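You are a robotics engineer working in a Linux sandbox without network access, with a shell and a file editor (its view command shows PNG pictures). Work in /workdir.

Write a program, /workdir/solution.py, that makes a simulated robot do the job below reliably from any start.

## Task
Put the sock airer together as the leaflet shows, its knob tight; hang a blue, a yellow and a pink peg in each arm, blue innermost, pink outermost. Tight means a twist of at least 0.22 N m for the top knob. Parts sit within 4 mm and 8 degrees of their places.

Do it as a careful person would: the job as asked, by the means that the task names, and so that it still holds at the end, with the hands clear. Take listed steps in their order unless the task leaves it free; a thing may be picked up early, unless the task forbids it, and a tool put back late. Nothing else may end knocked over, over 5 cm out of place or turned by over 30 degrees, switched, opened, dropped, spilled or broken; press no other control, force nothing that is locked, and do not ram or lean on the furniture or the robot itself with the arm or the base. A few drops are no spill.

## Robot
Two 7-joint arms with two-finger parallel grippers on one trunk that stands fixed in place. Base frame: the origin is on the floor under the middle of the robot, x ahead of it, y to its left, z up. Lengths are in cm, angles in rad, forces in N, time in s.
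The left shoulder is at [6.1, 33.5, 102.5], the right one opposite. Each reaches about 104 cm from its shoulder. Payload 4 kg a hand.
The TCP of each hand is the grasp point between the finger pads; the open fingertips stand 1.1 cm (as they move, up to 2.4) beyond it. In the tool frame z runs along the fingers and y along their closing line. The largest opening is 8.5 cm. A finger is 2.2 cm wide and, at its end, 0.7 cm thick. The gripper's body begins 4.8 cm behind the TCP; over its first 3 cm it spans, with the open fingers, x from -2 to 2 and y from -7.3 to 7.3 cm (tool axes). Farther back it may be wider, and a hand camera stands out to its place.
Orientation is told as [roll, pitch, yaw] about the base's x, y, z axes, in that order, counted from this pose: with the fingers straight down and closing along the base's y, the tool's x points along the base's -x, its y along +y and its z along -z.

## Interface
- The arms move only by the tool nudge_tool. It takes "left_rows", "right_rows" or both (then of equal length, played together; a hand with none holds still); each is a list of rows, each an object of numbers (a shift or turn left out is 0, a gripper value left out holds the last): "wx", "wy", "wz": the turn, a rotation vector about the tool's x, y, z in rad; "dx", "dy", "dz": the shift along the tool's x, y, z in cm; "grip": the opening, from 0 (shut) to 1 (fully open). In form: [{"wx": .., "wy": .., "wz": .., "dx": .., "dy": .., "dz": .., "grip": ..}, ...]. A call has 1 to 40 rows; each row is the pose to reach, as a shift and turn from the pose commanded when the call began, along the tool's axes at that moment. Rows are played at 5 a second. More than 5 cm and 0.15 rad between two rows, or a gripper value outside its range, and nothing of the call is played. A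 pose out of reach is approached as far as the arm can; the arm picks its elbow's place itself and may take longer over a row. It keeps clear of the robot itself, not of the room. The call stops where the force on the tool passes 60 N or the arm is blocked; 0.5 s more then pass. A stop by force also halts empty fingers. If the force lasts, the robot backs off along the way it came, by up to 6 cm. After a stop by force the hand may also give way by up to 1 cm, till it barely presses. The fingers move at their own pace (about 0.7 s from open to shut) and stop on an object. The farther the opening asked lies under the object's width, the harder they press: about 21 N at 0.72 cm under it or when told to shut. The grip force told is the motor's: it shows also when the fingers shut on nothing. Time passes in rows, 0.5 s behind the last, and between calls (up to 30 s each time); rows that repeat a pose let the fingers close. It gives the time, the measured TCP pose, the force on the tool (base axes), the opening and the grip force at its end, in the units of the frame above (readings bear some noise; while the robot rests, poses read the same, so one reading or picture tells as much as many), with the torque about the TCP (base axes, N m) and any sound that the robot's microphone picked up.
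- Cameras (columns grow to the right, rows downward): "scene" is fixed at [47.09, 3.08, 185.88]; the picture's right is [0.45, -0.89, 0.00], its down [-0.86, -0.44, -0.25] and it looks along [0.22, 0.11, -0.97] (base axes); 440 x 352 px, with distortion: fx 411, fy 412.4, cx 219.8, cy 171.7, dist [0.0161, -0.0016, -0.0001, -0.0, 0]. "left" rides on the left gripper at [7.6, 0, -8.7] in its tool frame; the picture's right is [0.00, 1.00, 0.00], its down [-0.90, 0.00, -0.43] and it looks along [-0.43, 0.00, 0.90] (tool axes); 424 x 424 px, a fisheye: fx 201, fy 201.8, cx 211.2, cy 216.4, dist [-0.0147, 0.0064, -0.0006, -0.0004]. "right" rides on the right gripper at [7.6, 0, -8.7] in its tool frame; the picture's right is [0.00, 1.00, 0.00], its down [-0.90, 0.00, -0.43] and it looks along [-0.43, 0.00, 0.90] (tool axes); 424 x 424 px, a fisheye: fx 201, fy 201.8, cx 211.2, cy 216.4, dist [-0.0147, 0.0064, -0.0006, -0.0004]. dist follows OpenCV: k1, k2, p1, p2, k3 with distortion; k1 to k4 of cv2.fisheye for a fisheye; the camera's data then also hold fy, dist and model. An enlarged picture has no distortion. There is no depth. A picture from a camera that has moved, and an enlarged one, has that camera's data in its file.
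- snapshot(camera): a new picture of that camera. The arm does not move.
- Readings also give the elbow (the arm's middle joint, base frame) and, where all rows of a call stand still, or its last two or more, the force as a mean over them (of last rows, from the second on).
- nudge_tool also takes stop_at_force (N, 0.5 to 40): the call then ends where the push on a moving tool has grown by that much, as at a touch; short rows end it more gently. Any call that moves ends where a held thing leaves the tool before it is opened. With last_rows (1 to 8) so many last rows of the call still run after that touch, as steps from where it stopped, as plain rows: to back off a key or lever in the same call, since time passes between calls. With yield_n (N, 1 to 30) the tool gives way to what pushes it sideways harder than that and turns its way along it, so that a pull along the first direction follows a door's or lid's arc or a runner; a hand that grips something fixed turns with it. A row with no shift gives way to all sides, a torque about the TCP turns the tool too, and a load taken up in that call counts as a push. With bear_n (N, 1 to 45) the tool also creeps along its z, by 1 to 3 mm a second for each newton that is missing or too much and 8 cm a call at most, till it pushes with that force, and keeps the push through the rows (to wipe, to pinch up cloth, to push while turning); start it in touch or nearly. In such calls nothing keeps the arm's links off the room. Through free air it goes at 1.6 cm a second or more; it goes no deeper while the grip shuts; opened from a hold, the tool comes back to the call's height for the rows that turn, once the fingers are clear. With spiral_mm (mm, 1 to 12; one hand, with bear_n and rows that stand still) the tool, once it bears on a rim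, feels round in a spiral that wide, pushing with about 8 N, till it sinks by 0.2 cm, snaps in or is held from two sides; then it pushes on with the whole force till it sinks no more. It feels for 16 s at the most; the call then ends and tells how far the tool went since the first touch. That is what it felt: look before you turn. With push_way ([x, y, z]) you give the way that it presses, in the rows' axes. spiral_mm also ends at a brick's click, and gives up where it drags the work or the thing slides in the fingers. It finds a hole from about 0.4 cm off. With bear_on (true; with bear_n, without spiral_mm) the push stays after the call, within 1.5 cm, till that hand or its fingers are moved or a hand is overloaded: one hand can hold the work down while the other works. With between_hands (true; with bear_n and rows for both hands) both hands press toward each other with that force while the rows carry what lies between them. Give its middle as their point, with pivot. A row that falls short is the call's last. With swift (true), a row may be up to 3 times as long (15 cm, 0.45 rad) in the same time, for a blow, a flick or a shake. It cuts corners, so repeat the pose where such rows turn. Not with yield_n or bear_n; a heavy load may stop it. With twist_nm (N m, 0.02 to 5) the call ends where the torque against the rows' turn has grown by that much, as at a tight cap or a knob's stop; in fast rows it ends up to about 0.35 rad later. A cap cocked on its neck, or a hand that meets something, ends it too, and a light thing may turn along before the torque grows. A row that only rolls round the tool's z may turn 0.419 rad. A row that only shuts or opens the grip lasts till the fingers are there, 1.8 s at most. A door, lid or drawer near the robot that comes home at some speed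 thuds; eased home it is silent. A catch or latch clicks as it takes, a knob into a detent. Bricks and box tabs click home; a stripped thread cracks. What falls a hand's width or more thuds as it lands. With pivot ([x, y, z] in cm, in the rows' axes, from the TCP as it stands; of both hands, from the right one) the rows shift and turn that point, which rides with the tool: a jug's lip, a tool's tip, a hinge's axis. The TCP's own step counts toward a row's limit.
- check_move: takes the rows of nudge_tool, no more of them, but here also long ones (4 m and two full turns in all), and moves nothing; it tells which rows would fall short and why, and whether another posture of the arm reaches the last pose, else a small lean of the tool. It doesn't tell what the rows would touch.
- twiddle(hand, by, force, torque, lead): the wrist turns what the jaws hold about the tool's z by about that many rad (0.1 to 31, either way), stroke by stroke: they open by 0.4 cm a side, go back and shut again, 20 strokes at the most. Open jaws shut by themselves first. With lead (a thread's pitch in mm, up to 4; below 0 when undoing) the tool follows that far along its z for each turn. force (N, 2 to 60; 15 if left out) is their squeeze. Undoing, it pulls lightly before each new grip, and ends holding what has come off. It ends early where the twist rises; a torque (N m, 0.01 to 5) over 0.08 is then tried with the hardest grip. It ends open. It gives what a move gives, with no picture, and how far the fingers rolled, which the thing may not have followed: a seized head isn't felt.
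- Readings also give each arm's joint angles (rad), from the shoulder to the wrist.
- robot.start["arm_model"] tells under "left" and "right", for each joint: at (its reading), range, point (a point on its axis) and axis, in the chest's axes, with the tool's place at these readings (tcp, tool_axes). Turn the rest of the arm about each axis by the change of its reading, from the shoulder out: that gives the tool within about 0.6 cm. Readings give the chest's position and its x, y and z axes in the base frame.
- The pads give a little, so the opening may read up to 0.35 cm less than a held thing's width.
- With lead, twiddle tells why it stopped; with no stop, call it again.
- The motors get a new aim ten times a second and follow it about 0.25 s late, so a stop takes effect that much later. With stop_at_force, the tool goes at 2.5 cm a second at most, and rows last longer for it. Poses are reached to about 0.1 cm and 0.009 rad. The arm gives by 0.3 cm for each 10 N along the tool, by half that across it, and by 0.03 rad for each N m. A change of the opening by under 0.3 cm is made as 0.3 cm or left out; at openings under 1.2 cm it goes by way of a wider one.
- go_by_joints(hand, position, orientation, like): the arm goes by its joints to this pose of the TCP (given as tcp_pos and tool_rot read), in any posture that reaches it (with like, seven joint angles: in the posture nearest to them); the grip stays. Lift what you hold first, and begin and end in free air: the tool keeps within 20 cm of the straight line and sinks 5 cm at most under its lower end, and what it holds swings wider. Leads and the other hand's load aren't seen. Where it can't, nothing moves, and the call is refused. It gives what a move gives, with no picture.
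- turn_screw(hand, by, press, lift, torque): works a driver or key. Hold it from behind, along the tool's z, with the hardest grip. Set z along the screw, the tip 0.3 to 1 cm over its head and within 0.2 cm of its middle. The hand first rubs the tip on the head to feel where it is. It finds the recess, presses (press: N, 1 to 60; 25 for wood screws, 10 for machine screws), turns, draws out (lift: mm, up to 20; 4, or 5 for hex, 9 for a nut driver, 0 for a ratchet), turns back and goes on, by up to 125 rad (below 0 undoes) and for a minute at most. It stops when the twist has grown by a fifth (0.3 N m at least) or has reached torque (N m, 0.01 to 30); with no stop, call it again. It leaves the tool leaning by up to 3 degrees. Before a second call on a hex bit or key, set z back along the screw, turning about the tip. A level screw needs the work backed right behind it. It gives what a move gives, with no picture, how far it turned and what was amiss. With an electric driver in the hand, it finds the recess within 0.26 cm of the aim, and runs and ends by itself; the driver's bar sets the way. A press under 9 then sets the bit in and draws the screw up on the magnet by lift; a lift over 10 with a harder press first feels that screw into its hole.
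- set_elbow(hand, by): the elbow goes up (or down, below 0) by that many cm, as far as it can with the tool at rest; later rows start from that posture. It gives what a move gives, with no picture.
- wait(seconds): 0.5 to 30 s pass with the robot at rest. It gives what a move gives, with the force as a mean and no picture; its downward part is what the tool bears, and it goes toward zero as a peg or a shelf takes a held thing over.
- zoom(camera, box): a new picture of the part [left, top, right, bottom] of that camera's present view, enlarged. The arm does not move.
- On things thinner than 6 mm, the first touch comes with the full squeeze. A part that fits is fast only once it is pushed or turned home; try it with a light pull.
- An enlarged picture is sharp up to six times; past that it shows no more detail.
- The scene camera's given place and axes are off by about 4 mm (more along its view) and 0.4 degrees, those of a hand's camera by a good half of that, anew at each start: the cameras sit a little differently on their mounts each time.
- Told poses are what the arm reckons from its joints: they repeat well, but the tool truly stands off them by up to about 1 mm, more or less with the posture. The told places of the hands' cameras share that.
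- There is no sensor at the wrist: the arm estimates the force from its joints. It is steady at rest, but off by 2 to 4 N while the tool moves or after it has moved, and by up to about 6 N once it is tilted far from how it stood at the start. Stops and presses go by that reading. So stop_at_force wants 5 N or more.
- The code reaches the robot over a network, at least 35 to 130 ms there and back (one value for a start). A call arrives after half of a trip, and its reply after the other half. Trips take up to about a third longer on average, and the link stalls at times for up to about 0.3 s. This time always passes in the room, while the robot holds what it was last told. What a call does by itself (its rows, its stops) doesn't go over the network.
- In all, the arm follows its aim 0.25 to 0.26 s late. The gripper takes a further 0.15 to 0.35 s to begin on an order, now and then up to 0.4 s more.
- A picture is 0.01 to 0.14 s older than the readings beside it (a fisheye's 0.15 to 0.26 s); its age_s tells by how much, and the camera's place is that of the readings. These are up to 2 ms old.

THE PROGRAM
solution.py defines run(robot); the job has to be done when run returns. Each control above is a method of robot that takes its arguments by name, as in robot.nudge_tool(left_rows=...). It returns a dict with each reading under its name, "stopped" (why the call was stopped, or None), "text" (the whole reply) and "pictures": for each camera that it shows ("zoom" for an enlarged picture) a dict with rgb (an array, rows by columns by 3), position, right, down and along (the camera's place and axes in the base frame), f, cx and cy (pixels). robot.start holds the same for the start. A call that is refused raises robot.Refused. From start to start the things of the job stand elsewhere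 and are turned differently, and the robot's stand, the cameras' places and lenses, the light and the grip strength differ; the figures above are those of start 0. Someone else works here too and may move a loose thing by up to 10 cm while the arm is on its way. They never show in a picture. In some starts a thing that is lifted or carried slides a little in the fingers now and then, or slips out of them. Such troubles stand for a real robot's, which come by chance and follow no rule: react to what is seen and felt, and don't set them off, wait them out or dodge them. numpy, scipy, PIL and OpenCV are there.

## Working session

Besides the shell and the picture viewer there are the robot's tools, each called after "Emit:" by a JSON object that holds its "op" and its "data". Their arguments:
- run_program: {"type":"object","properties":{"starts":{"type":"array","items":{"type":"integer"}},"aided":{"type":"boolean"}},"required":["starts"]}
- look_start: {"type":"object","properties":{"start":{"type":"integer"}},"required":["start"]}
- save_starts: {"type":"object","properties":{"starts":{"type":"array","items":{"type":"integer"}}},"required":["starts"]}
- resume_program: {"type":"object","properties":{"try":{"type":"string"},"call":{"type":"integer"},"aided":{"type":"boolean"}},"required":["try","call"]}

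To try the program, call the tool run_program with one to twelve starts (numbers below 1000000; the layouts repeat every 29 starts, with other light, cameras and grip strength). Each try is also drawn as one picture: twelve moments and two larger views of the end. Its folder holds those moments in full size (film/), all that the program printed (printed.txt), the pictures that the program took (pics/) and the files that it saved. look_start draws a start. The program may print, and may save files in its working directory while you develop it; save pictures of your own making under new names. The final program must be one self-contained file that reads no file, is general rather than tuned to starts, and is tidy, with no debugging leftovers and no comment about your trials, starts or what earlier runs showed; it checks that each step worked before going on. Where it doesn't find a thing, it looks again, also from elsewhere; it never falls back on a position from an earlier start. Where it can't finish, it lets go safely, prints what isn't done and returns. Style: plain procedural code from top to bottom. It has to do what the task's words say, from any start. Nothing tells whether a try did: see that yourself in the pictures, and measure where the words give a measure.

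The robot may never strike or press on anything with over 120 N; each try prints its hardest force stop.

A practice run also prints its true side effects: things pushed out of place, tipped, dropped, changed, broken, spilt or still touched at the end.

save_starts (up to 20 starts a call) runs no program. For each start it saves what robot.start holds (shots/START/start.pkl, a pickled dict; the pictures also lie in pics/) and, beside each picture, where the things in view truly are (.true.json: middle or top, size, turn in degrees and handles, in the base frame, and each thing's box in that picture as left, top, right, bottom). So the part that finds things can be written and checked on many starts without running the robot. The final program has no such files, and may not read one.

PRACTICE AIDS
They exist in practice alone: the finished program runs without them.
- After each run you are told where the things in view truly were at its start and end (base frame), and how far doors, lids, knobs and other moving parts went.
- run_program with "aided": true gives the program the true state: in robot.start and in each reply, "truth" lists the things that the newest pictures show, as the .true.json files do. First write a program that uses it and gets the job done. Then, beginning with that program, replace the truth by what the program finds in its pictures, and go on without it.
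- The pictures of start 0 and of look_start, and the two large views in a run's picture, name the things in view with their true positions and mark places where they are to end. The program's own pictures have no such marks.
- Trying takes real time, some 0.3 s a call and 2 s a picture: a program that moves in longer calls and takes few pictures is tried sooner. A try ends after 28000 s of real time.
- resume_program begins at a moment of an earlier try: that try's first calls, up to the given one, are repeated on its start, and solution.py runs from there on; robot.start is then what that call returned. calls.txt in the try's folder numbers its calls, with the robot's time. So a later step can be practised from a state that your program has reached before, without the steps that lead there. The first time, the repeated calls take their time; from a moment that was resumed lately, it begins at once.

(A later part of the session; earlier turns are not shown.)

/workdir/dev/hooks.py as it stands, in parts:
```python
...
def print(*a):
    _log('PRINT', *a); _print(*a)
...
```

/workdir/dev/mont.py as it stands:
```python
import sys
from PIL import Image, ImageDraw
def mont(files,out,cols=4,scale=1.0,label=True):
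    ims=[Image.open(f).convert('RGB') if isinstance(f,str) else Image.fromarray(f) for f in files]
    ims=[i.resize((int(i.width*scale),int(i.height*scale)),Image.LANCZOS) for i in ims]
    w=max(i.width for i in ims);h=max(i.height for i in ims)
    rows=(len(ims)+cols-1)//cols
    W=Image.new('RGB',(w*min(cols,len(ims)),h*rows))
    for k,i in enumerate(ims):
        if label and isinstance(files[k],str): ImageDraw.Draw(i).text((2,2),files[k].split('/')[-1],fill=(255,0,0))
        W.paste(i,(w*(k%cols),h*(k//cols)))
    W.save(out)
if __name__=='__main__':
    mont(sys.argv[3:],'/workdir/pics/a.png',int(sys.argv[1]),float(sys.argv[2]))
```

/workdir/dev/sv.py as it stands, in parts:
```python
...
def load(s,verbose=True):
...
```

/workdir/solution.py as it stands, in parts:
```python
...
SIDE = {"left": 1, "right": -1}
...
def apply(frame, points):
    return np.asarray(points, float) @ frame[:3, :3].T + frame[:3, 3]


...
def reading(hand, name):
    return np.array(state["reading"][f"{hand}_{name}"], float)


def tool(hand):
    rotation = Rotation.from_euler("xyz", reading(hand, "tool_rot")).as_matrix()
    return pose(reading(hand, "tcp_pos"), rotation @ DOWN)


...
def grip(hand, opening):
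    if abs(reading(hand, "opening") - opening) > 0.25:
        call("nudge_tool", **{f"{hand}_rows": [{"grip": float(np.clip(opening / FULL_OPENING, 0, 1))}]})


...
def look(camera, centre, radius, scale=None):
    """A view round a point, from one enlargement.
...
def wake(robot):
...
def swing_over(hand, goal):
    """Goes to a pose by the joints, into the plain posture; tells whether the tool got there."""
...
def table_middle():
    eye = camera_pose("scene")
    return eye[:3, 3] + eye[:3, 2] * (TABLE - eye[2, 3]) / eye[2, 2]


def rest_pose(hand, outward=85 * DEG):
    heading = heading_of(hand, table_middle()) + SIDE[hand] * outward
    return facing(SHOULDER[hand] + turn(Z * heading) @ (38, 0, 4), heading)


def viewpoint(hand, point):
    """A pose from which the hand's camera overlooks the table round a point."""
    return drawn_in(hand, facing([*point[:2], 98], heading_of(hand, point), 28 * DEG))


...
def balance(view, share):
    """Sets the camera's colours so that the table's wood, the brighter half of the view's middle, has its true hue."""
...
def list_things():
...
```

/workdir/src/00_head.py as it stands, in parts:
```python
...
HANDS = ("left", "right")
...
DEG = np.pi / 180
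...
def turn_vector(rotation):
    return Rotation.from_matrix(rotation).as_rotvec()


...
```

```bash
cd /workdir; dev/lg 030_start4 100 220 200; echo ...; dev/lg 030_start4 380 520 200
```

```text
 100 187 v15 host left q0.90 e22.0 foot#2 [63.3 13.02 74.54] y-3.6 t0.3 ERR [0.1 0.02 -0.06] y1 t0
 101 187 v16 seated left q0.73 e10.4 post#3 [63.3 13.01 83.35] y-4.3 t0.0 ERR [0.1 0.01 0.15] y-0 t0
 101 187 rise 0.26
 101 187 STEP 2 hub 1 real 783 cpu 114
 101 187 way hub right cost 1.9 g384 at [0.75 0. 1.88] z [-0.5 0. -0.87] y [0. 1. 0.] hold 0.2
 107 205 v17 loose right q0.16 e-4.0 hub#4 [81.32 -12.86 74.67] y-170.1 t0.4 ERR [-0.28 -0.06 0.67] y-0 t0
 107 205 way hub right cost 1.7 g386 at [0.75 0. 1.28] z [-0.5 0. -0.87] y [0. 1. 0.] hold 0.1
 110 209 v18 loose right q0.17 e-3.4 hub#4 [81.33 -12.84 74.65] y-170.1 t0.0 ERR [-0.27 -0.04 0.65] y-0 t0
 114 217 press None left [0.04 0.02 -0.05] F [0.1 1.6 1.5] 
 115 217 v19 loose right q0.27 e-1.9 hub#4 [81.33 -12.83 74.65] y-170.1 t0.1 ERR [-0.27 -0.03 0.65] y-0 t0
 118 222 v20 load right q0.84 e24.3 hub#4 [81.38 -12.84 76.89] y-170.1 t0.4 ERR [-0.32 -0.04 0.69] y-0 t0
 118 222 way hub right cost 1.3 g0 at [0.89 -0.01 1.14] z [-0.49 0. -0.87] y [-0. 1. 0.] hold 0.1
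 121 229 v21 host right q0.72 e7.0 foot#2 [63.11 13.05 74.61] y-3.5 t0.1 ERR [-0.09 0.05 0.01] y2 t0
 122 229 v22 host right q0.42 e3.3 post#3 [62.98 13.04 83.15] y-3.7 t0.2 ERR [-0.22 0.04 -0.05] y0 t0
 123 229 v23 load right q0.81 e22.9 hub#4 [58.28 12.98 94.43] y176.5 t0.2 ERR [-0.32 -0.02 0.63] y0 t0
 126 233 v24 load right q0.81 e22.9 hub#4 [63.04 13.04 94.53] y176.5 t0.6 ERR [-0.36 0.04 0.63] y0 t1
 130 243 press None left [0.02 0.08 1.5] F [-0.6 1.3 2.1] off seat [-0. 0.08 0.64]
 131 243 v25 load right q0.81 e23.0 hub#4 [62.97 13.11 89.43] y176.3 t0.4 ERR [-0.33 0.01 0.63] y0 t-1
 132 247 press None left [0.04 -0.05 2.79] F [-1.2 1.5 0.8] off seat [0.03 0.03 0.57]
 133 247 v26 load right q0.79 e21.7 hub#4 [62.99 13.06 89.44] y175.9 t1.0 ERR [-0.31 0.06 0.64] y-0 t0
 135 252 press None left [-0. 0.09 2.86] F [0.6 1.4 1.6] off seat [0.01 0.13 0.65]
 136 252 v27 load right q0.80 e21.8 hub#4 [63. 13.15 89.46] y175.7 t1.5 ERR [-0.3 0.05 0.66] y-0 t1
 139 257 press None left [0.06 -0.05 2.89] F [-1.8 0.3 0.8] off seat [0.06 0.07 0.59]
 140 257 v28 load right q0.78 e21.1 hub#4 [63.03 13.1 89.44] y175.4 t2.4 ERR [-0.37 0.1 0.64] y0 t1
 143 263 press None left [-0.01 0.01 2.96] F [-1.2 1. 1.2] off seat [0.06 0.1 0.55]
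 144 263 v29 load right q0.80 e22.3 hub#4 [63.01 13.12 89.43] y175.6 t1.9 ERR [-0.39 0.02 0.63] y-0 t-0
 147 269 press None left [0.05 0.03 3.02] F [-0.6 0.8 1.2] off seat [0.07 0.11 0.51]
 148 269 v30 load right q0.80 e22.0 hub#4 [63.02 13.15 89.42] y175.8 t1.5 ERR [-0.38 0.05 0.62] y-0 t-0
 148 269 moved in hand [0.02 -0.01 -0.12] [-0.06 -2.04 0.02] op 5.6
 151 275 press None left [0.08 0.08 3.07] F [-1.1 0.4 -0.3] off seat [0.14 0.2 0.44]
 152 275 v31 load right q0.79 e21.3 hub#4 [63.09 13.23 89.64] y175.7 t1.2 ERR [-0.31 0.03 0.64] y-0 t0
 152 275 moved in hand [0.19 -0.01 -0.34] [-0.04 5.69 0.03] op 5.6
 156 284 press None left [0.35 -0.04 2.1] F [-3. 0.7 -0.6] off seat [0.45 0.13 -0.6]
 158 284 v32 load right q0.64 e5.2 hub#4 [64.53 13.09 87.9] y135.4 t84.6 ERR [1.03 -0.01 -0.9] y-41 t84
 158 284 moved in hand [1.87 0. 0.64] [0.06 80.45 -0.01] op 5.72
 161 292 way hub right cost 1.3 g0 at [-0.54 -0. 1.93] z [0.8 0.01 -0.6] y [-0.01 1. -0.] hold 0.4
 164 300 v33 host right q0.39 e1.7 foot#2 [63.23 12.66 74.63] y-4.4 t0.8 ERR [0.03 -0.34 0.03] y1 t1
 165 300 v34 host right q0.69 e10.2 post#3 [63.12 12.45 83.15] y-3.3 t0.2 ERR [-0.08 -0.55 0.05] y2 t0
 167 300 v35 load right q0.53 e3.3 hub#4 [63.07 13.1 94.54] y86.2 t0.2 ERR [-0.03 1. -1.16] y-4 t-86
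 169 311 press None left [0.01 0.02 1.46] F [-1.7 1.2 2.8] off seat [-0.06 0.09 0.61]
 171 311 v36 load right q0.64 e15.6 hub#4 [63.04 11.05 91.02] y-84.9 t91.4 ERR [-0.06 -0.45 0.42] y4 t5
 172 315 press None left [0.07 -0.03 2.82] F [-1.4 0.9 1.4] off seat [0.03 0.1 0.6]
 174 315 v37 load right q0.61 e15.1 hub#4 [63.13 11.04 91.02] y-28.3 t90.3 ERR [0.03 -0.46 0.42] y-29 t3
 176 321 press None left [0.05 -0.03 2.83] F [-0.2 0.4 0.5] off seat [0.09 0.08 0.59]
 178 321 v38 load right q0.65 e16.2 hub#4 [63.23 10.93 91.01] y-127.2 t91.8 ERR [-0.07 -0.57 0.41] y-37 t5
 178 321 moved in hand [0.63 -0.03 -0.86] [-0.08 92.5 -0.35] op 5.68
 182 329 way hub right cost 4.8 HANDOVER g0 at [-0.34 0.04 0.88] z [0.56 -0. 0.83] y [-0.01 1. 0.01] hold 0.1
 185 336 v39 load right q0.69 e18.3 hub#4 [67.93 -11.54 102.94] y18.1 t80.5 ERR [-0.17 -0.64 0.24] y16 t-16
 189 347 v40 load left q0.84 e22.5 hub#4 [68.13 -10.86 102.72] y16.9 t82.6 ERR [0.03 0.04 0.02] y16 t-15
 189 347 moved in hand [0.05 0.08 0.74] [-2.06 0.78 -1.39] op 6.52
 193 354 press None left [0.05 0.03 -0.05] F [-0.6 0.5 0.8] 
 194 354 v41 load left q0.85 e21.7 hub#4 [68.15 -10.84 102.69] y16.9 t82.7 ERR [0.05 0.06 -0.01] y16 t-15
 200 366 v42 load left q0.88 e27.1 hub#4 [68.13 -10.9 102.65] y16.7 t82.7 ERR [0.03 0.1 -0.05] y16 t-15
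 200 366 way hub left cost 0.0 g0 at [0. -0.03 1.21] z [0. -0. -1.] y [-1. 0. -0.] hold 0.1
 203 373 v43 host left q0.86 e24.0 foot#2 [63.35 13.02 74.53] y-4.9 t0.4 ERR [0.15 0.02 -0.07] y0 t0
 204 373 v44 host left q0.74 e10.9 post#3 [63.31 13. 83.16] y-4.4 t0.2 ERR [0.11 0. 0.06] y1 t0
 205 373 v45 load left q0.83 e25.4 hub#4 [60.62 12.45 94.45] y86.8 t0.3 ERR [0.02 0.05 0.05] y-0 t-179
 209 384 press None left [0.05 0.07 3.] F [-1.1 0.4 2.] off seat [0.1 -0.1 2.14]
 210 384 v46 load left q0.88 e27.2 hub#4 [63.39 12.91 90.95] y85.7 t0.3 ERR [0.09 0.01 0.05] y-0 t-180
 211 387 press None left [0.09 -0.04 4.18] F [-0.6 0.4 0.7] off seat [0.2 -0.14 1.96]
 212 387 v47 load left q0.87 e26.6 hub#4 [63.49 12.86 90.94] y85.8 t1.4 ERR [-0.01 -0.04 0.04] y-0 t-177
 212 387 moved in hand [-0.01 0. -0.17] [0.11 -1.99 -0.12] op 5.6
 214 393 press None left [-0.12 0.03 2.35] F [-0.3 0.2 1.4] off seat [0.13 -0.12 0.05]
 215 393 v48 load left q0.84 e23.7 hub#4 [63.4 12.89 88.89] y85.9 t1.3 ERR [0. -0.01 0.09] y-0 t-177
 215 393 moved in hand [-0.01 -0. -0.03] [0.07 1.88 -0.04] op 5.6
 218 397 v49 host left q0.88 e19.7 foot#2 [63.3 13.02 74.56] y-4.7 t0.1 ERR [0.1 0.02 -0.04] y0 t0
 219 397 v50 seated left q0.90 e27.3 hub#4 [63.26 12.98 88.87] y-4.5 t0.3 ERR [0.06 -0.02 0.07] y0 t-180
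 219 397 rise 0.03
 219 397 STEP 3 arm 4 real 1162 cpu 147
 219 397 way arm left cost 3.9 g359 at [-3.9 0. 1.38] z [0.26 0. -0.97] y [-0. -1. -0.] hold 0.3
...
 380 654 v95 seated left q0.82 e14.3 arm#20 [62.62 5.17 89.22] y-94.8 t0.8 ERR [0.02 0.17 0.02] y0 t-0
 380 654 rise 0.00
 380 654 STEP 8 knob 1 real 1547 cpu 216
 380 654 way knob right cost 2.2 g251 at [-0.12 -0.44 2.57] z [0.07 0.25 -0.97] y [0.97 -0.26 -0.] hold 0.1
 386 671 v96 loose right q0.66 e4.6 knob#21 [71.07 -28. 73.53] y-79.1 t1.4
 386 671 way knob right cost 1.7 g34 at [0.12 -0.44 2.57] z [-0.07 0.25 -0.97] y [0.97 0.26 0.] hold 0.1
 389 676 v97 loose right q0.63 e4.1 knob#21 [71.13 -28.08 73.35] y-79.0 t4.6
 393 684 press None left [-0.03 0.04 -0.06] F [-1. 1.1 1.9] 
 394 684 v98 loose right q0.52 e3.2 knob#21 [70.94 -28.03 73.49] y-79.2 t0.5
 397 688 v99 load right q0.65 e4.9 knob#21 [71.13 -28.02 75.73] y-79.1 t4.6
 397 688 moved in hand [0.04 -0.02 0.] [0.01 3.28 -0.01] op 4.08
 397 688 way knob right cost 2.4 g0 at [0.15 -0.47 2.41] z [-0.07 0.25 -0.97] y [0.96 0.27 0.] hold 0.1
 400 696 v100 host right q0.38 e2.7 hub#4 [62.97 13.01 88.8] y-1.9 t0.2 ERR [-0.23 0.01 0.] y3 t-180
 401 696 v101 load right q0.65 e5.4 knob#21 [63.17 10.56 93.3] y-64.7 t0.7
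 405 702 press None left [0.03 0.07 3.1] F [-1.3 1.1 1.9] off seat [0.03 0.05 2.01]
 406 702 v102 load right q0.62 e4.9 knob#21 [63. 13.05 92.7] y-61.9 t0.4
 407 704 way knob right cost 1.6 g0 at [0.13 -0.45 2.52] z [-0.07 0.27 -0.96] y [0.96 0.27 0.] hold 0.1
 410 709 v103 host right q0.36 e2.1 hub#4 [62.99 12.87 88.8] y-1.4 t0.0 ERR [-0.21 -0.13 0.] y4 t-180
 410 709 PRINT Trying again: the hub is not where it was put.
 438 714 survey s104 scene cpu 13 missing []
 438 714 STEP 9 knob 1 real 1665 cpu 241
 438 714 way knob right cost 1.6 g0 at [0.13 -0.45 2.52] z [-0.07 0.27 -0.96] y [0.96 0.27 0.] hold 0.1
 441 737 v105 host right q0.40 e2.8 hub#4 [62.98 12.95 88.8] y-1.6 t0.1 ERR [-0.22 -0.05 0.] y3 t-180
 442 737 v106 load right q0.76 e5.8 knob#21 [62.92 10.36 93.38] y-65.2 t5.1
 442 737 moved in hand [-0.06 0.01 0.08] [-0. -1.98 -0.] op 4.04
 446 744 press None left [-0.01 0.05 3.07] F [-0.5 1.1 1.1] off seat [0.04 0.03 2.]
 447 744 v107 load right q0.73 e5.2 knob#21 [63.02 12.96 92.76] y-61.3 t3.5
 447 744 moved in hand [0.09 0.01 -0.04] [-0. -3.76 -0.] op 4.04
 448 746 way knob right cost 1.6 g0 at [0.16 -0.63 2.5] z [-0.1 0.36 -0.93] y [0.96 0.27 0.] hold 0.1
 451 750 v108 host right q0.36 e1.7 hub#4 [62.88 12.97 88.8] y-2.9 t0.0 ERR [-0.32 -0.03 0.] y2 t-180
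 451 750 PRINT Trying again: the hub is not where it was put.
 481 759 survey s109 scene cpu 13 missing []
 481 759 STEP 10 knob 1 real 1771 cpu 261
 481 759 way knob right cost 1.6 g0 at [0.16 -0.63 2.5] z [-0.1 0.36 -0.93] y [0.96 0.27 0.] hold 0.1
 484 781 v110 host right q0.46 e3.5 hub#4 [63.15 12.96 88.8] y-4.8 t0.1 ERR [-0.05 -0.04 0.] y0 t-180
 485 781 v111 load right q0.76 e5.4 knob#21 [60.84 11.64 93.42] y-65.5 t0.7
 489 788 press None left [0.08 0.03 2.25] F [0.1 1.9 0.7] off seat [0.07 0.02 1.37]
 490 788 v112 load right q0.72 e5.0 knob#21 [63.21 12.95 92.07] y-64.6 t0.5
 491 791 way knob right cost 2.0 g0 at [0.17 -0.67 2.45] z [-0.11 0.38 -0.92] y [0.96 0.27 0.] hold 0.1
 494 795 v113 host right q0.48 e3.3 hub#4 [63.16 12.99 88.8] y-5.2 t0.3 ERR [-0.04 -0.01 -0.] y-0 t-180
 495 795 v114 load right q0.72 e4.9 knob#21 [60.97 11.74 93.37] y-65.1 t0.4
 499 802 press None left [-0.03 -0.01 2.25] F [0.1 1.5 1.1] off seat [-0.04 0.03 1.41]
 500 802 v115 load right q0.72 e5.0 knob#21 [63.12 13. 92.1] y-65.4 t0.4
 501 804 way knob right cost 2.0 g0 at [0.17 -0.66 2.45] z [-0.11 0.38 -0.92] y [0.96 0.27 0.] hold 0.1
 504 809 v116 host right q0.48 e3.5 hub#4 [63.19 13. 88.8] y-5.4 t0.2 ERR [-0.01 0. 0.] y-0 t-180
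 505 809 v117 load right q0.70 e4.6 knob#21 [60.98 11.75 93.39] y-64.9 t0.5
 508 815 press None left [-0.01 0.07 2.21] F [-0.2 1.7 1.2] off seat [0.02 -0.04 1.36]
 509 815 v118 load right q0.74 e5.2 knob#21 [63.19 12.95 92.05] y-65.4 t0.7
 510 817 way knob right cost 2.0 g0 at [0.17 -0.66 2.45] z [-0.1 0.38 -0.92] y [0.96 0.27 0.] hold 0.1
 513 821 v119 host right q0.50 e4.2 hub#4 [63.12 12.96 88.8] y-4.9 t0.2 ERR [-0.08 -0.04 -0.] y0 t-180
 514 821 v120 load right q0.75 e5.4 knob#21 [60.99 11.83 93.38] y-65.3 t1.0
 518 828 press None left [0.01 0.03 2.3] F [-1.1 1.5 1.3] off seat [0.08 0.13 1.38]
 519 828 v121 load right q0.74 e5.3 knob#21 [63.19 13.07 92.07] y-64.9 t0.7
 520 831 way knob right cost 2.0 g0 at [0.17 -0.65 2.45] z [-0.1 0.38 -0.92] y [0.96 0.27 0.] hold 0.1
```

```bash
cd /workdir; cat dev/v.py dev/t9.py dev/ed.py; ls dev; ls runs/030_start4 runs/030_start115
```

```text
from lib import *
def views(run):
    out={}
    for r in pickle.load(open(f'/workdir/runs/{run}/z.pkl','rb'))['views']: out[r['n']]=r
    return out
def dec(r):
    v=dict(r['view']); v['rgb']=cv2.imdecode(v['jpg'],1).astype('f4')/.9; return v
def pic(r,s=1,W=None):
    v=dec(r); im=draw(v,[(SHAPES[r['model']],r['match'][2] if W is None else W)],s); cv2.putText(im,'%d %s %.2f'%(r['n'],r['tag'],r['match'][1]),(3,14),0,.5,(0,0,255),1); return im
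if __name__=='__main__':
    s=float(sys.argv[1]); ims=[]
    for a in sys.argv[2:]:
        if 'start' in a: V=views(a)
        else: ims.append(pic(V[int(a)],s))
    mont(ims,'/workdir/pics/a.png',int(1700/400/s),1)
from lib import *
import lib
_ll=lib.locate_lying
def ll(kind,g,view,*a):
    m=_ll(kind,g,view,*a); OUT.append('%s(%d) %.2f/%.0f t%.0f z%.1f'%(kind,len(g),m.share,m.evidence,np.arccos(np.clip(m.pose[2,2],-1,1))/DEG,m.pose[2,3])); return m
lib.locate_lying=ll
ims=[]
for f in sys.argv[1:]:
    view,s=pickle.load(open(f,'rb')); state.update(pickle.loads(s)); view.pop('chroma'); view['rgb']=view['rgb'].astype('f4')
    OUT=[]; before=[t['name'] for t in things('missing')]; t0=time.time(); survey(view)
    print(f[8:],view['camera'],before,'->',[t['name'] for t in things('missing')],'%.0fs'%(time.time()-t0),'\n   ',' | '.join(OUT))
import glob
def sub(a,b,n=1):
    fs=[f for f in sorted(glob.glob('/workdir/src/[0-9]*.py'))+['/workdir/dev/hooks.py'] if a in open(f).read()]
    assert len(fs)==1,(fs,a); s=open(fs[0]).read(); assert s.count(a)==n,(s.count(a),a); open(fs[0],'w').write(s.replace(a,b))
def func(name,new):
    import re
    for f in sorted(glob.glob('/workdir/src/[0-9]*.py')):
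        s=open(f).read(); m=re.search(r'^def %s\(.*?(?=\n\n\n|\n*\Z)'%name,s,re.S|re.M)
        if m:
            new=new.strip('\n'); open(f,'w').write(s[:m.start()]+new+s[m.end()+(0 if new else 3):]); return
    raise KeyError(name)
build.py
c1.py
c2.py
cal.py
cal2.py
col.py
dimlib.py
dims.py
dims2.py
dims3.py
dr.py
e1.py
ed.py
g1.py
gu.py
hooks.py
j.py
j2.py
kin_test.py
knobs.pkl
lg
lib.py
mc.py
meas.py
mont.py
pl.py
ps.py
sc.py
st.py
sv.py
t1.py
t10.py
t11.py
t12.py
t13.py
t14.py
t15.py
t16.py
t2.py
t3.py
t4.py
t5.py
t6.py
t7.py
t8.py
t9.py
tab.py
v.py
x1.py
x2.py
x3.py
x4.py
x5.py
x6.py
x7.py
x8.py
x9.py
x_base.py
zshow.py
runs/030_start115:
calls.txt
film.png
log.txt
printed.txt
s1.jpg
s12.jpg
s14.jpg
s2.jpg
s2.pkl
s3.jpg
s3.pkl
s5.jpg
s63.jpg
s65.jpg
s67.jpg
s67.pkl
s68.jpg
s68.pkl
s69.jpg
s69.pkl
s70.jpg
s72.jpg
s72.pkl
s73.jpg
s75.jpg
s77.jpg
s77.pkl
s78.jpg
s80.jpg
s80.pkl
s81.jpg
s83.jpg
s85.jpg
s85.pkl
s86.jpg
s88.jpg
s88.pkl
s89.jpg
s91.jpg
solution.py
z.pkl

runs/030_start4:
calls.txt
film.png
first.pkl
log.txt
printed.txt
s1.jpg
s104.jpg
s109.jpg
s137.jpg
s146.jpg
s148.jpg
s150.jpg
s150.pkl
s151.jpg
s153.jpg
s153.pkl
s154.jpg
s154.pkl
s155.jpg
s155.pkl
s156.jpg
s158.jpg
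s160.jpg
s160.pkl
s161.jpg
s163.jpg
s163.pkl
s164.jpg
s164.pkl
s165.jpg
s165.pkl
s166.jpg
s168.jpg
s2.jpg
s3.jpg
s84.jpg
solution.py
z.pkl
```

```bash
cd /workdir/dev; cat lib.py; cat > c3.py <<'E'
from lib import *
import glob
for d in sorted(glob.glob('/workdir/runs/0[23]*')):
    try: z=pickle.load(open(d+'/z.pkl','rb'))
    except Exception as e: continue
    if not z.get('states'): continue
    s=pickle.loads(z['states'][0][1])
    print(d[14:],*[(c,s['correction'][c][:3,3].round(2),(turn_vector(s['correction'][c][:3,:3])/DEG).round(2)) for c in HANDS])
E
OMP_NUM_THREADS=1 OPENBLAS_NUM_THREADS=1 python c3.py | sed 's/array//g; s/  */ /g'
```

```text
import glob,pickle,sys,time,json
import numpy as np
np.set_printoptions(precision=3,suppress=True,linewidth=170)
for _f in sorted(glob.glob('/workdir/src/[0-9]*.py')):
    exec(compile(open(_f).read(),_f,'exec'))
sys.path.insert(0,'/workdir/dev')
from mont import mont
def zp(n): return pickle.load(open(glob.glob(f'/workdir/runs/{n}*')[0]+'/z.pkl','rb'))
def asview(p):
    return dict(rgb=cv2.GaussianBlur(p['rgb'].astype('f4'),(0,0),0.8),raw=p['rgb'],pose=pose(p['position'],Rotation.from_matrix(np.array([p['right'],p['down'],p['along']]).T).as_matrix()),f=p['f'],centre=np.array([p['cx'],p['cy']]),blockers=np.zeros((0,15)))
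def draw(view,items,s=2,gamma=0.8):
    im=cv2.resize((255*(np.clip(view.get('raw',view['rgb']),0,255)/255.)**gamma).astype('u1'),None,fx=s,fy=s,interpolation=cv2.INTER_CUBIC)
    for k,(model,T) in enumerate(items):
        _,px,n,o,_=visible_edges(model,T,view)
        for u,oo in zip(px,o): cv2.circle(im,tuple(np.round(((u+.5)*s-.5)*16).astype(int)),int(9*s),[(255,0,0),(0,0,255),(0,255,255)][k%3],-1,cv2.LINE_AA,4)
    return im
def tpose(t): return pose(t['centre'],turn(Z*t['yaw']*DEG))
def zs(name):
    z=pickle.load(open(f'/workdir/runs/{name}/z.pkl','rb'))
    for v in z.values(): v['rgb']=v['rgb'].astype('f4')
    return z
def u8(v): return np.clip(v['rgb'],0,255).astype('u1')
def wire(im,view,solids,s=1,col=(0,255,255),off=(0,0)):
    for c in corners(solids):
        p=((project(view,c)-off+.5)*s-.5)
        for i in range(8):
            for b in (1,2,4):
                if not i&b: cv2.line(im,tuple(np.round(p[i]*16).astype(int)),tuple(np.round(p[i|b]*16).astype(int)),col,1,cv2.LINE_AA,4)
    return im
def sub(view,c,r):
    u=project(view,np.array(c,float)); k=length(project(view,c+view['pose'][:3,0])-u); lo=np.maximum(u-r*k,0).astype(int); hi=(u+r*k).astype(int)
    return {**view,'rgb':view['rgb'][lo[1]:hi[1],lo[0]:hi[0]],'centre':view['centre']-lo}
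021_start23 ('left', ([0.14, 0.32, 0.24]), ([-0.04, 0.07, 0.07])) ('right', ([ 0.13, -0.25, 0.4 ]), ([0.02, 0.05, 0.03]))
021_start3 ('left', ([-0.09, 0.12, -0.43]), ([ 0.01, -0.03, -0.04])) ('right', ([ 0.13, -0.1 , 0.32]), ([-0.02, 0.05, 0. ]))
021_start31 ('left', ([ 0. , 0.01, -0.22]), ([-0. , 0.05, 0.1 ])) ('right', ([ 0.07, -0.01, -0.22]), ([ 0.02, -0.04, -0.1 ]))
021_start35 ('left', ([ 0.04, 0.2 , -0.69]), ([-0.03, 0.04, 0.08])) ('right', ([ 0.32, -0.07, -0.11]), ([-0.03, 0.01, -0.11]))
021_start4 ('left', ([-0.12, 0.12, -0.16]), ([-0.06, 0.01, 0.05])) ('right', ([ 0.24, -0.11, 0.56]), ([-0.01, 0.01, -0.06]))
021_start40 ('left', ([0.21, 0.08, 0.17]), ([-0.03, 0.03, -0.02])) ('right', ([ 0.13, -0.01, -0.24]), ([0.03, 0.04, 0.01]))
021_start42 ('left', ([-0. , -0.09, 0.04]), ([-0. , -0.01, -0.02])) ('right', ([-0.14, -0.14, -0.36]), ([-0.01, 0.04, 0.11]))
021_start44 ('left', ([ 0. , -0.06, 0.01]), ([-0.03, 0.01, 0.02])) ('right', ([ 0.28, 0.04, -0.33]), ([-0.01, 0.1 , 0.06]))
021_start46 ('left', ([-0.22, 0.15, -0.22]), ([-0. , -0.06, -0.04])) ('right', ([-0.2 , -0.17, -0.23]), ([ 0.01, -0.01, 0.08]))
021_start48 ('left', ([-0.34, -0.16, 0.14]), ([ 0.04, -0.09, 0.01])) ('right', ([-0.02, -0.18, -0.18]), ([ 0.05, -0.03, -0.03]))
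021_start56 ('left', ([ 0.18, -0.1 , -0.17]), ([ 0.02, 0.03, -0.04])) ('right', ([ 0.12, 0.12, -0.35]), ([-0.06, 0.08, 0.11]))
021_start57 ('left', ([-0.06, 0.11, 0.39]), ([-0.01, -0.05, -0.06])) ('right', ([ 0.32, 0.25, -0.3 ]), ([-0.06, 0.06, -0.04]))
025_start4 ('left', ([-0.12, 0.12, -0.16]), ([-0.06, 0. , 0.06])) ('right', ([ 0.24, -0.11, 0.56]), ([ 0. , 0.01, -0.06]))
025_start44 ('left', ([ 0. , -0.06, 0. ]), ([-0.03, 0.01, 0.03])) ('right', ([ 0.28, 0.04, -0.33]), ([-0. , 0.1 , 0.07]))
025_start67 ('left', ([ 0.15, 0.16, -0.04]), ([-0.04, -0.02, -0.12])) ('right', ([ 0.2 , -0.06, -0.16]), ([0.03, 0.06, 0.03]))
025_start68 ('left', ([ 0.31, 0.06, -0.08]), ([-0.04, 0.01, -0.09])) ('right', ([ 0.31, 0.08, -0.28]), ([-0.01, 0.02, -0.09]))
025_start70 ('left', ([ 0.1 , -0.12, 0.16]), ([0.03, 0.08, 0.1 ])) ('right', ([ 0.19, -0.09, -0.51]), ([-0.01, 0.03, -0. ]))
025_start72 ('left', ([ 0.11, -0.02, -0.31]), ([0.07, 0.04, 0.01])) ('right', ([ 0.09, -0.15, -0.4 ]), ([0.02, 0.05, 0.04]))
025_start76 ('left', ([-0.03, 0.05, -0.06]), ([-0.01, -0.01, -0.04])) ('right', ([ 0.27, -0.19, -0.33]), ([-0.04, 0.02, -0.06]))
025_start78 ('left', ([ 0.17, -0.26, 0.22]), ([ 0.06, 0.01, -0.01])) ('right', ([ 0.16, -0.11, -0.06]), ([-0. , 0.05, 0.02]))
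025_start79 ('left', ([ 0.11, 0.16, -0.54]), ([-0.05, 0.04, 0.02])) ('right', ([ 0.04, 0.13, -0.14]), ([0.01, 0.04, 0.05]))
025_start80 ('left', ([ 0.3 , -0.06, -0.34]), ([-0.03, 0.1 , 0.05])) ('right', ([0.37, 0. , 0.05]), ([-0.01, 0.13, 0.08]))
025_start82 ('left', ([ 0.13, 0.08, -0.4 ]), ([-0.02, 0.06, 0.08])) ('right', ([ 0. , -0.01, -0.31]), ([0.01, 0.02, 0.04]))
025_start86 ('left', ([-0.01, -0.21, -0.4 ]), ([ 0.03, -0.07, -0.12])) ('right', ([0.21, 0.35, 0.12]), ([-0.03, 0. , -0.11]))
027_start25 ('left', ([ 0.15, -0.04, 0.21]), ([0.03, 0.08, 0.05])) ('right', ([ 0.15, -0.17, 0.02]), ([0.03, 0.02, 0.02]))
027_start26 ('left', ([0.01, 0.03, 0.04]), ([-0.04, 0.01, 0.02])) ('right', ([-0.09, 0.07, -0.09]), ([-0. , 0.01, 0.1 ]))
027_start44 ('left', ([-0. , -0.05, 0.01]), ([-0.03, 0.01, 0.01])) ('right', ([ 0.27, 0.04, -0.34]), ([-0.01, 0.09, 0.06]))
027_start79 ('left', ([ 0.1 , 0.16, -0.53]), ([-0.07, 0.04, 0.02])) ('right', ([ 0.04, 0.13, -0.14]), ([0.01, 0.04, 0.05]))
027_start80 ('left', ([ 0.3 , -0.07, -0.34]), ([-0.02, 0.09, 0.04])) ('right', ([0.37, 0. , 0.05]), ([-0. , 0.13, 0.1 ]))
027_start86 ('left', ([-0.01, -0.21, -0.4 ]), ([ 0.04, -0.07, -0.13])) ('right', ([0.21, 0.35, 0.12]), ([-0.02, 0.01, -0.09]))
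030_start100 ('left', ([-0.08, 0.16, 0.04]), ([-0.01, -0.02, 0.04])) ('right', ([-0.25, 0.08, -0.22]), ([-0.01, -0.06, -0.04]))
030_start106 ('left', ([0.19, 0.26, 0.08]), ([-0.02, 0.08, 0.09])) ('right', ([-0. , -0.3 , -0.02]), ([0.06, 0.03, 0.05]))
030_start114 ('left', ([ 0.18, 0.17, -0.3 ]), ([ 0.01, 0.04, -0.01])) ('right', ([ 0.3 , 0.32, -0.89]), ([-0.05, 0.1 , 0.06]))
030_start115 ('left', ([-0.05, -0.06, -0.25]), ([-0. , -0.01, 0.01])) ('right', ([ 0.11, -0.21, -0.19]), ([0.03, 0.08, 0.08]))
030_start4 ('left', ([-0.12, 0.12, -0.16]), ([-0.06, 0.01, 0.06])) ('right', ([ 0.24, 0.16, -0.02]), ([-0.03, 0.04, -0.04]))
030_start44 ('left', ([ 0. , -0.06, 0. ]), ([-0.03, 0.02, 0.04])) ('right', ([ 0.28, 0.04, -0.34]), ([-0.01, 0.1 , 0.07]))
030_start67 ('left', ([ 0.15, 0.15, -0.04]), ([-0.05, -0.02, -0.11])) ('right', ([ 0.2 , -0.06, -0.16]), ([0.03, 0.06, 0.04]))
030_start79 ('left', ([ 0.1 , 0.16, -0.53]), ([-0.06, 0.04, 0.02])) ('right', ([ 0.04, 0.13, -0.13]), ([0. , 0.04, 0.05]))
030_start80 ('left', ([ 0.3 , -0.06, -0.34]), ([-0.02, 0.09, 0.04])) ('right', ([0.37, 0. , 0.05]), ([-0. , 0.13, 0.09]))
030_start86 ('left', ([-0.01, -0.21, -0.4 ]), ([ 0.03, -0.07, -0.13])) ('right', ([0.21, 0.35, 0.12]), ([-0.03, 0.01, -0.09]))
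030_start90 ('left', ([-0.01, -0.06, -0.05]), ([ 0.04, -0.02, -0.04])) ('right', ([ 0.02, -0.12, 0.15]), ([ 0.02, -0.04, -0.09]))
030_start95 ('left', ([0.15, 0.2 , 0.13]), ([-0.02, 0.04, 0.01])) ('right', ([ 0.04, -0.11, -0.32]), ([ 0.04, -0.01, 0. ]))
```

```bash
cd /workdir; cat > dev/fing_run.py <<'E'


import pickle as _pk
def run(robot):
    wake(robot); out=[]
    T=robot.start['truth']; print([t['name'] for t in T])
    list_things()
    for hand in HANDS: swing_over(hand, rest_pose(hand))
    mid=table_middle(); out=[]
    for hand in HANDS:
        for k,off in enumerate(((0,14,0),(6,22,0),(-5,6,0))):
            point=mid+np.array(off)*(1,SIDE[hand],1)
            if not swing_over(hand, viewpoint(hand, point)): print('no',hand,k); continue
            if k==0: balance(look(hand, point, 25, 8), 1.0)
            for op in (8.5,):
                grip(hand,op)
                v=look(hand, apply(tool(hand), -Z), 6.3, 31.7)
                out.append({'hand':hand,'k':k,'op':float(reading(hand,'opening')),'tool':tool(hand),'view':{**v,'rgb':np.clip(v['rgb'],0,255).astype('u1')}})
        swing_over(hand, rest_pose(hand))
    _pk.dump(out,open('fing.pkl','wb'))
E
cat src/[0-9]*.py dev/fing_run.py > solution.py; python -c "compile(open('solution.py').read(),'s','exec')"
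```

```text
(no output)
```

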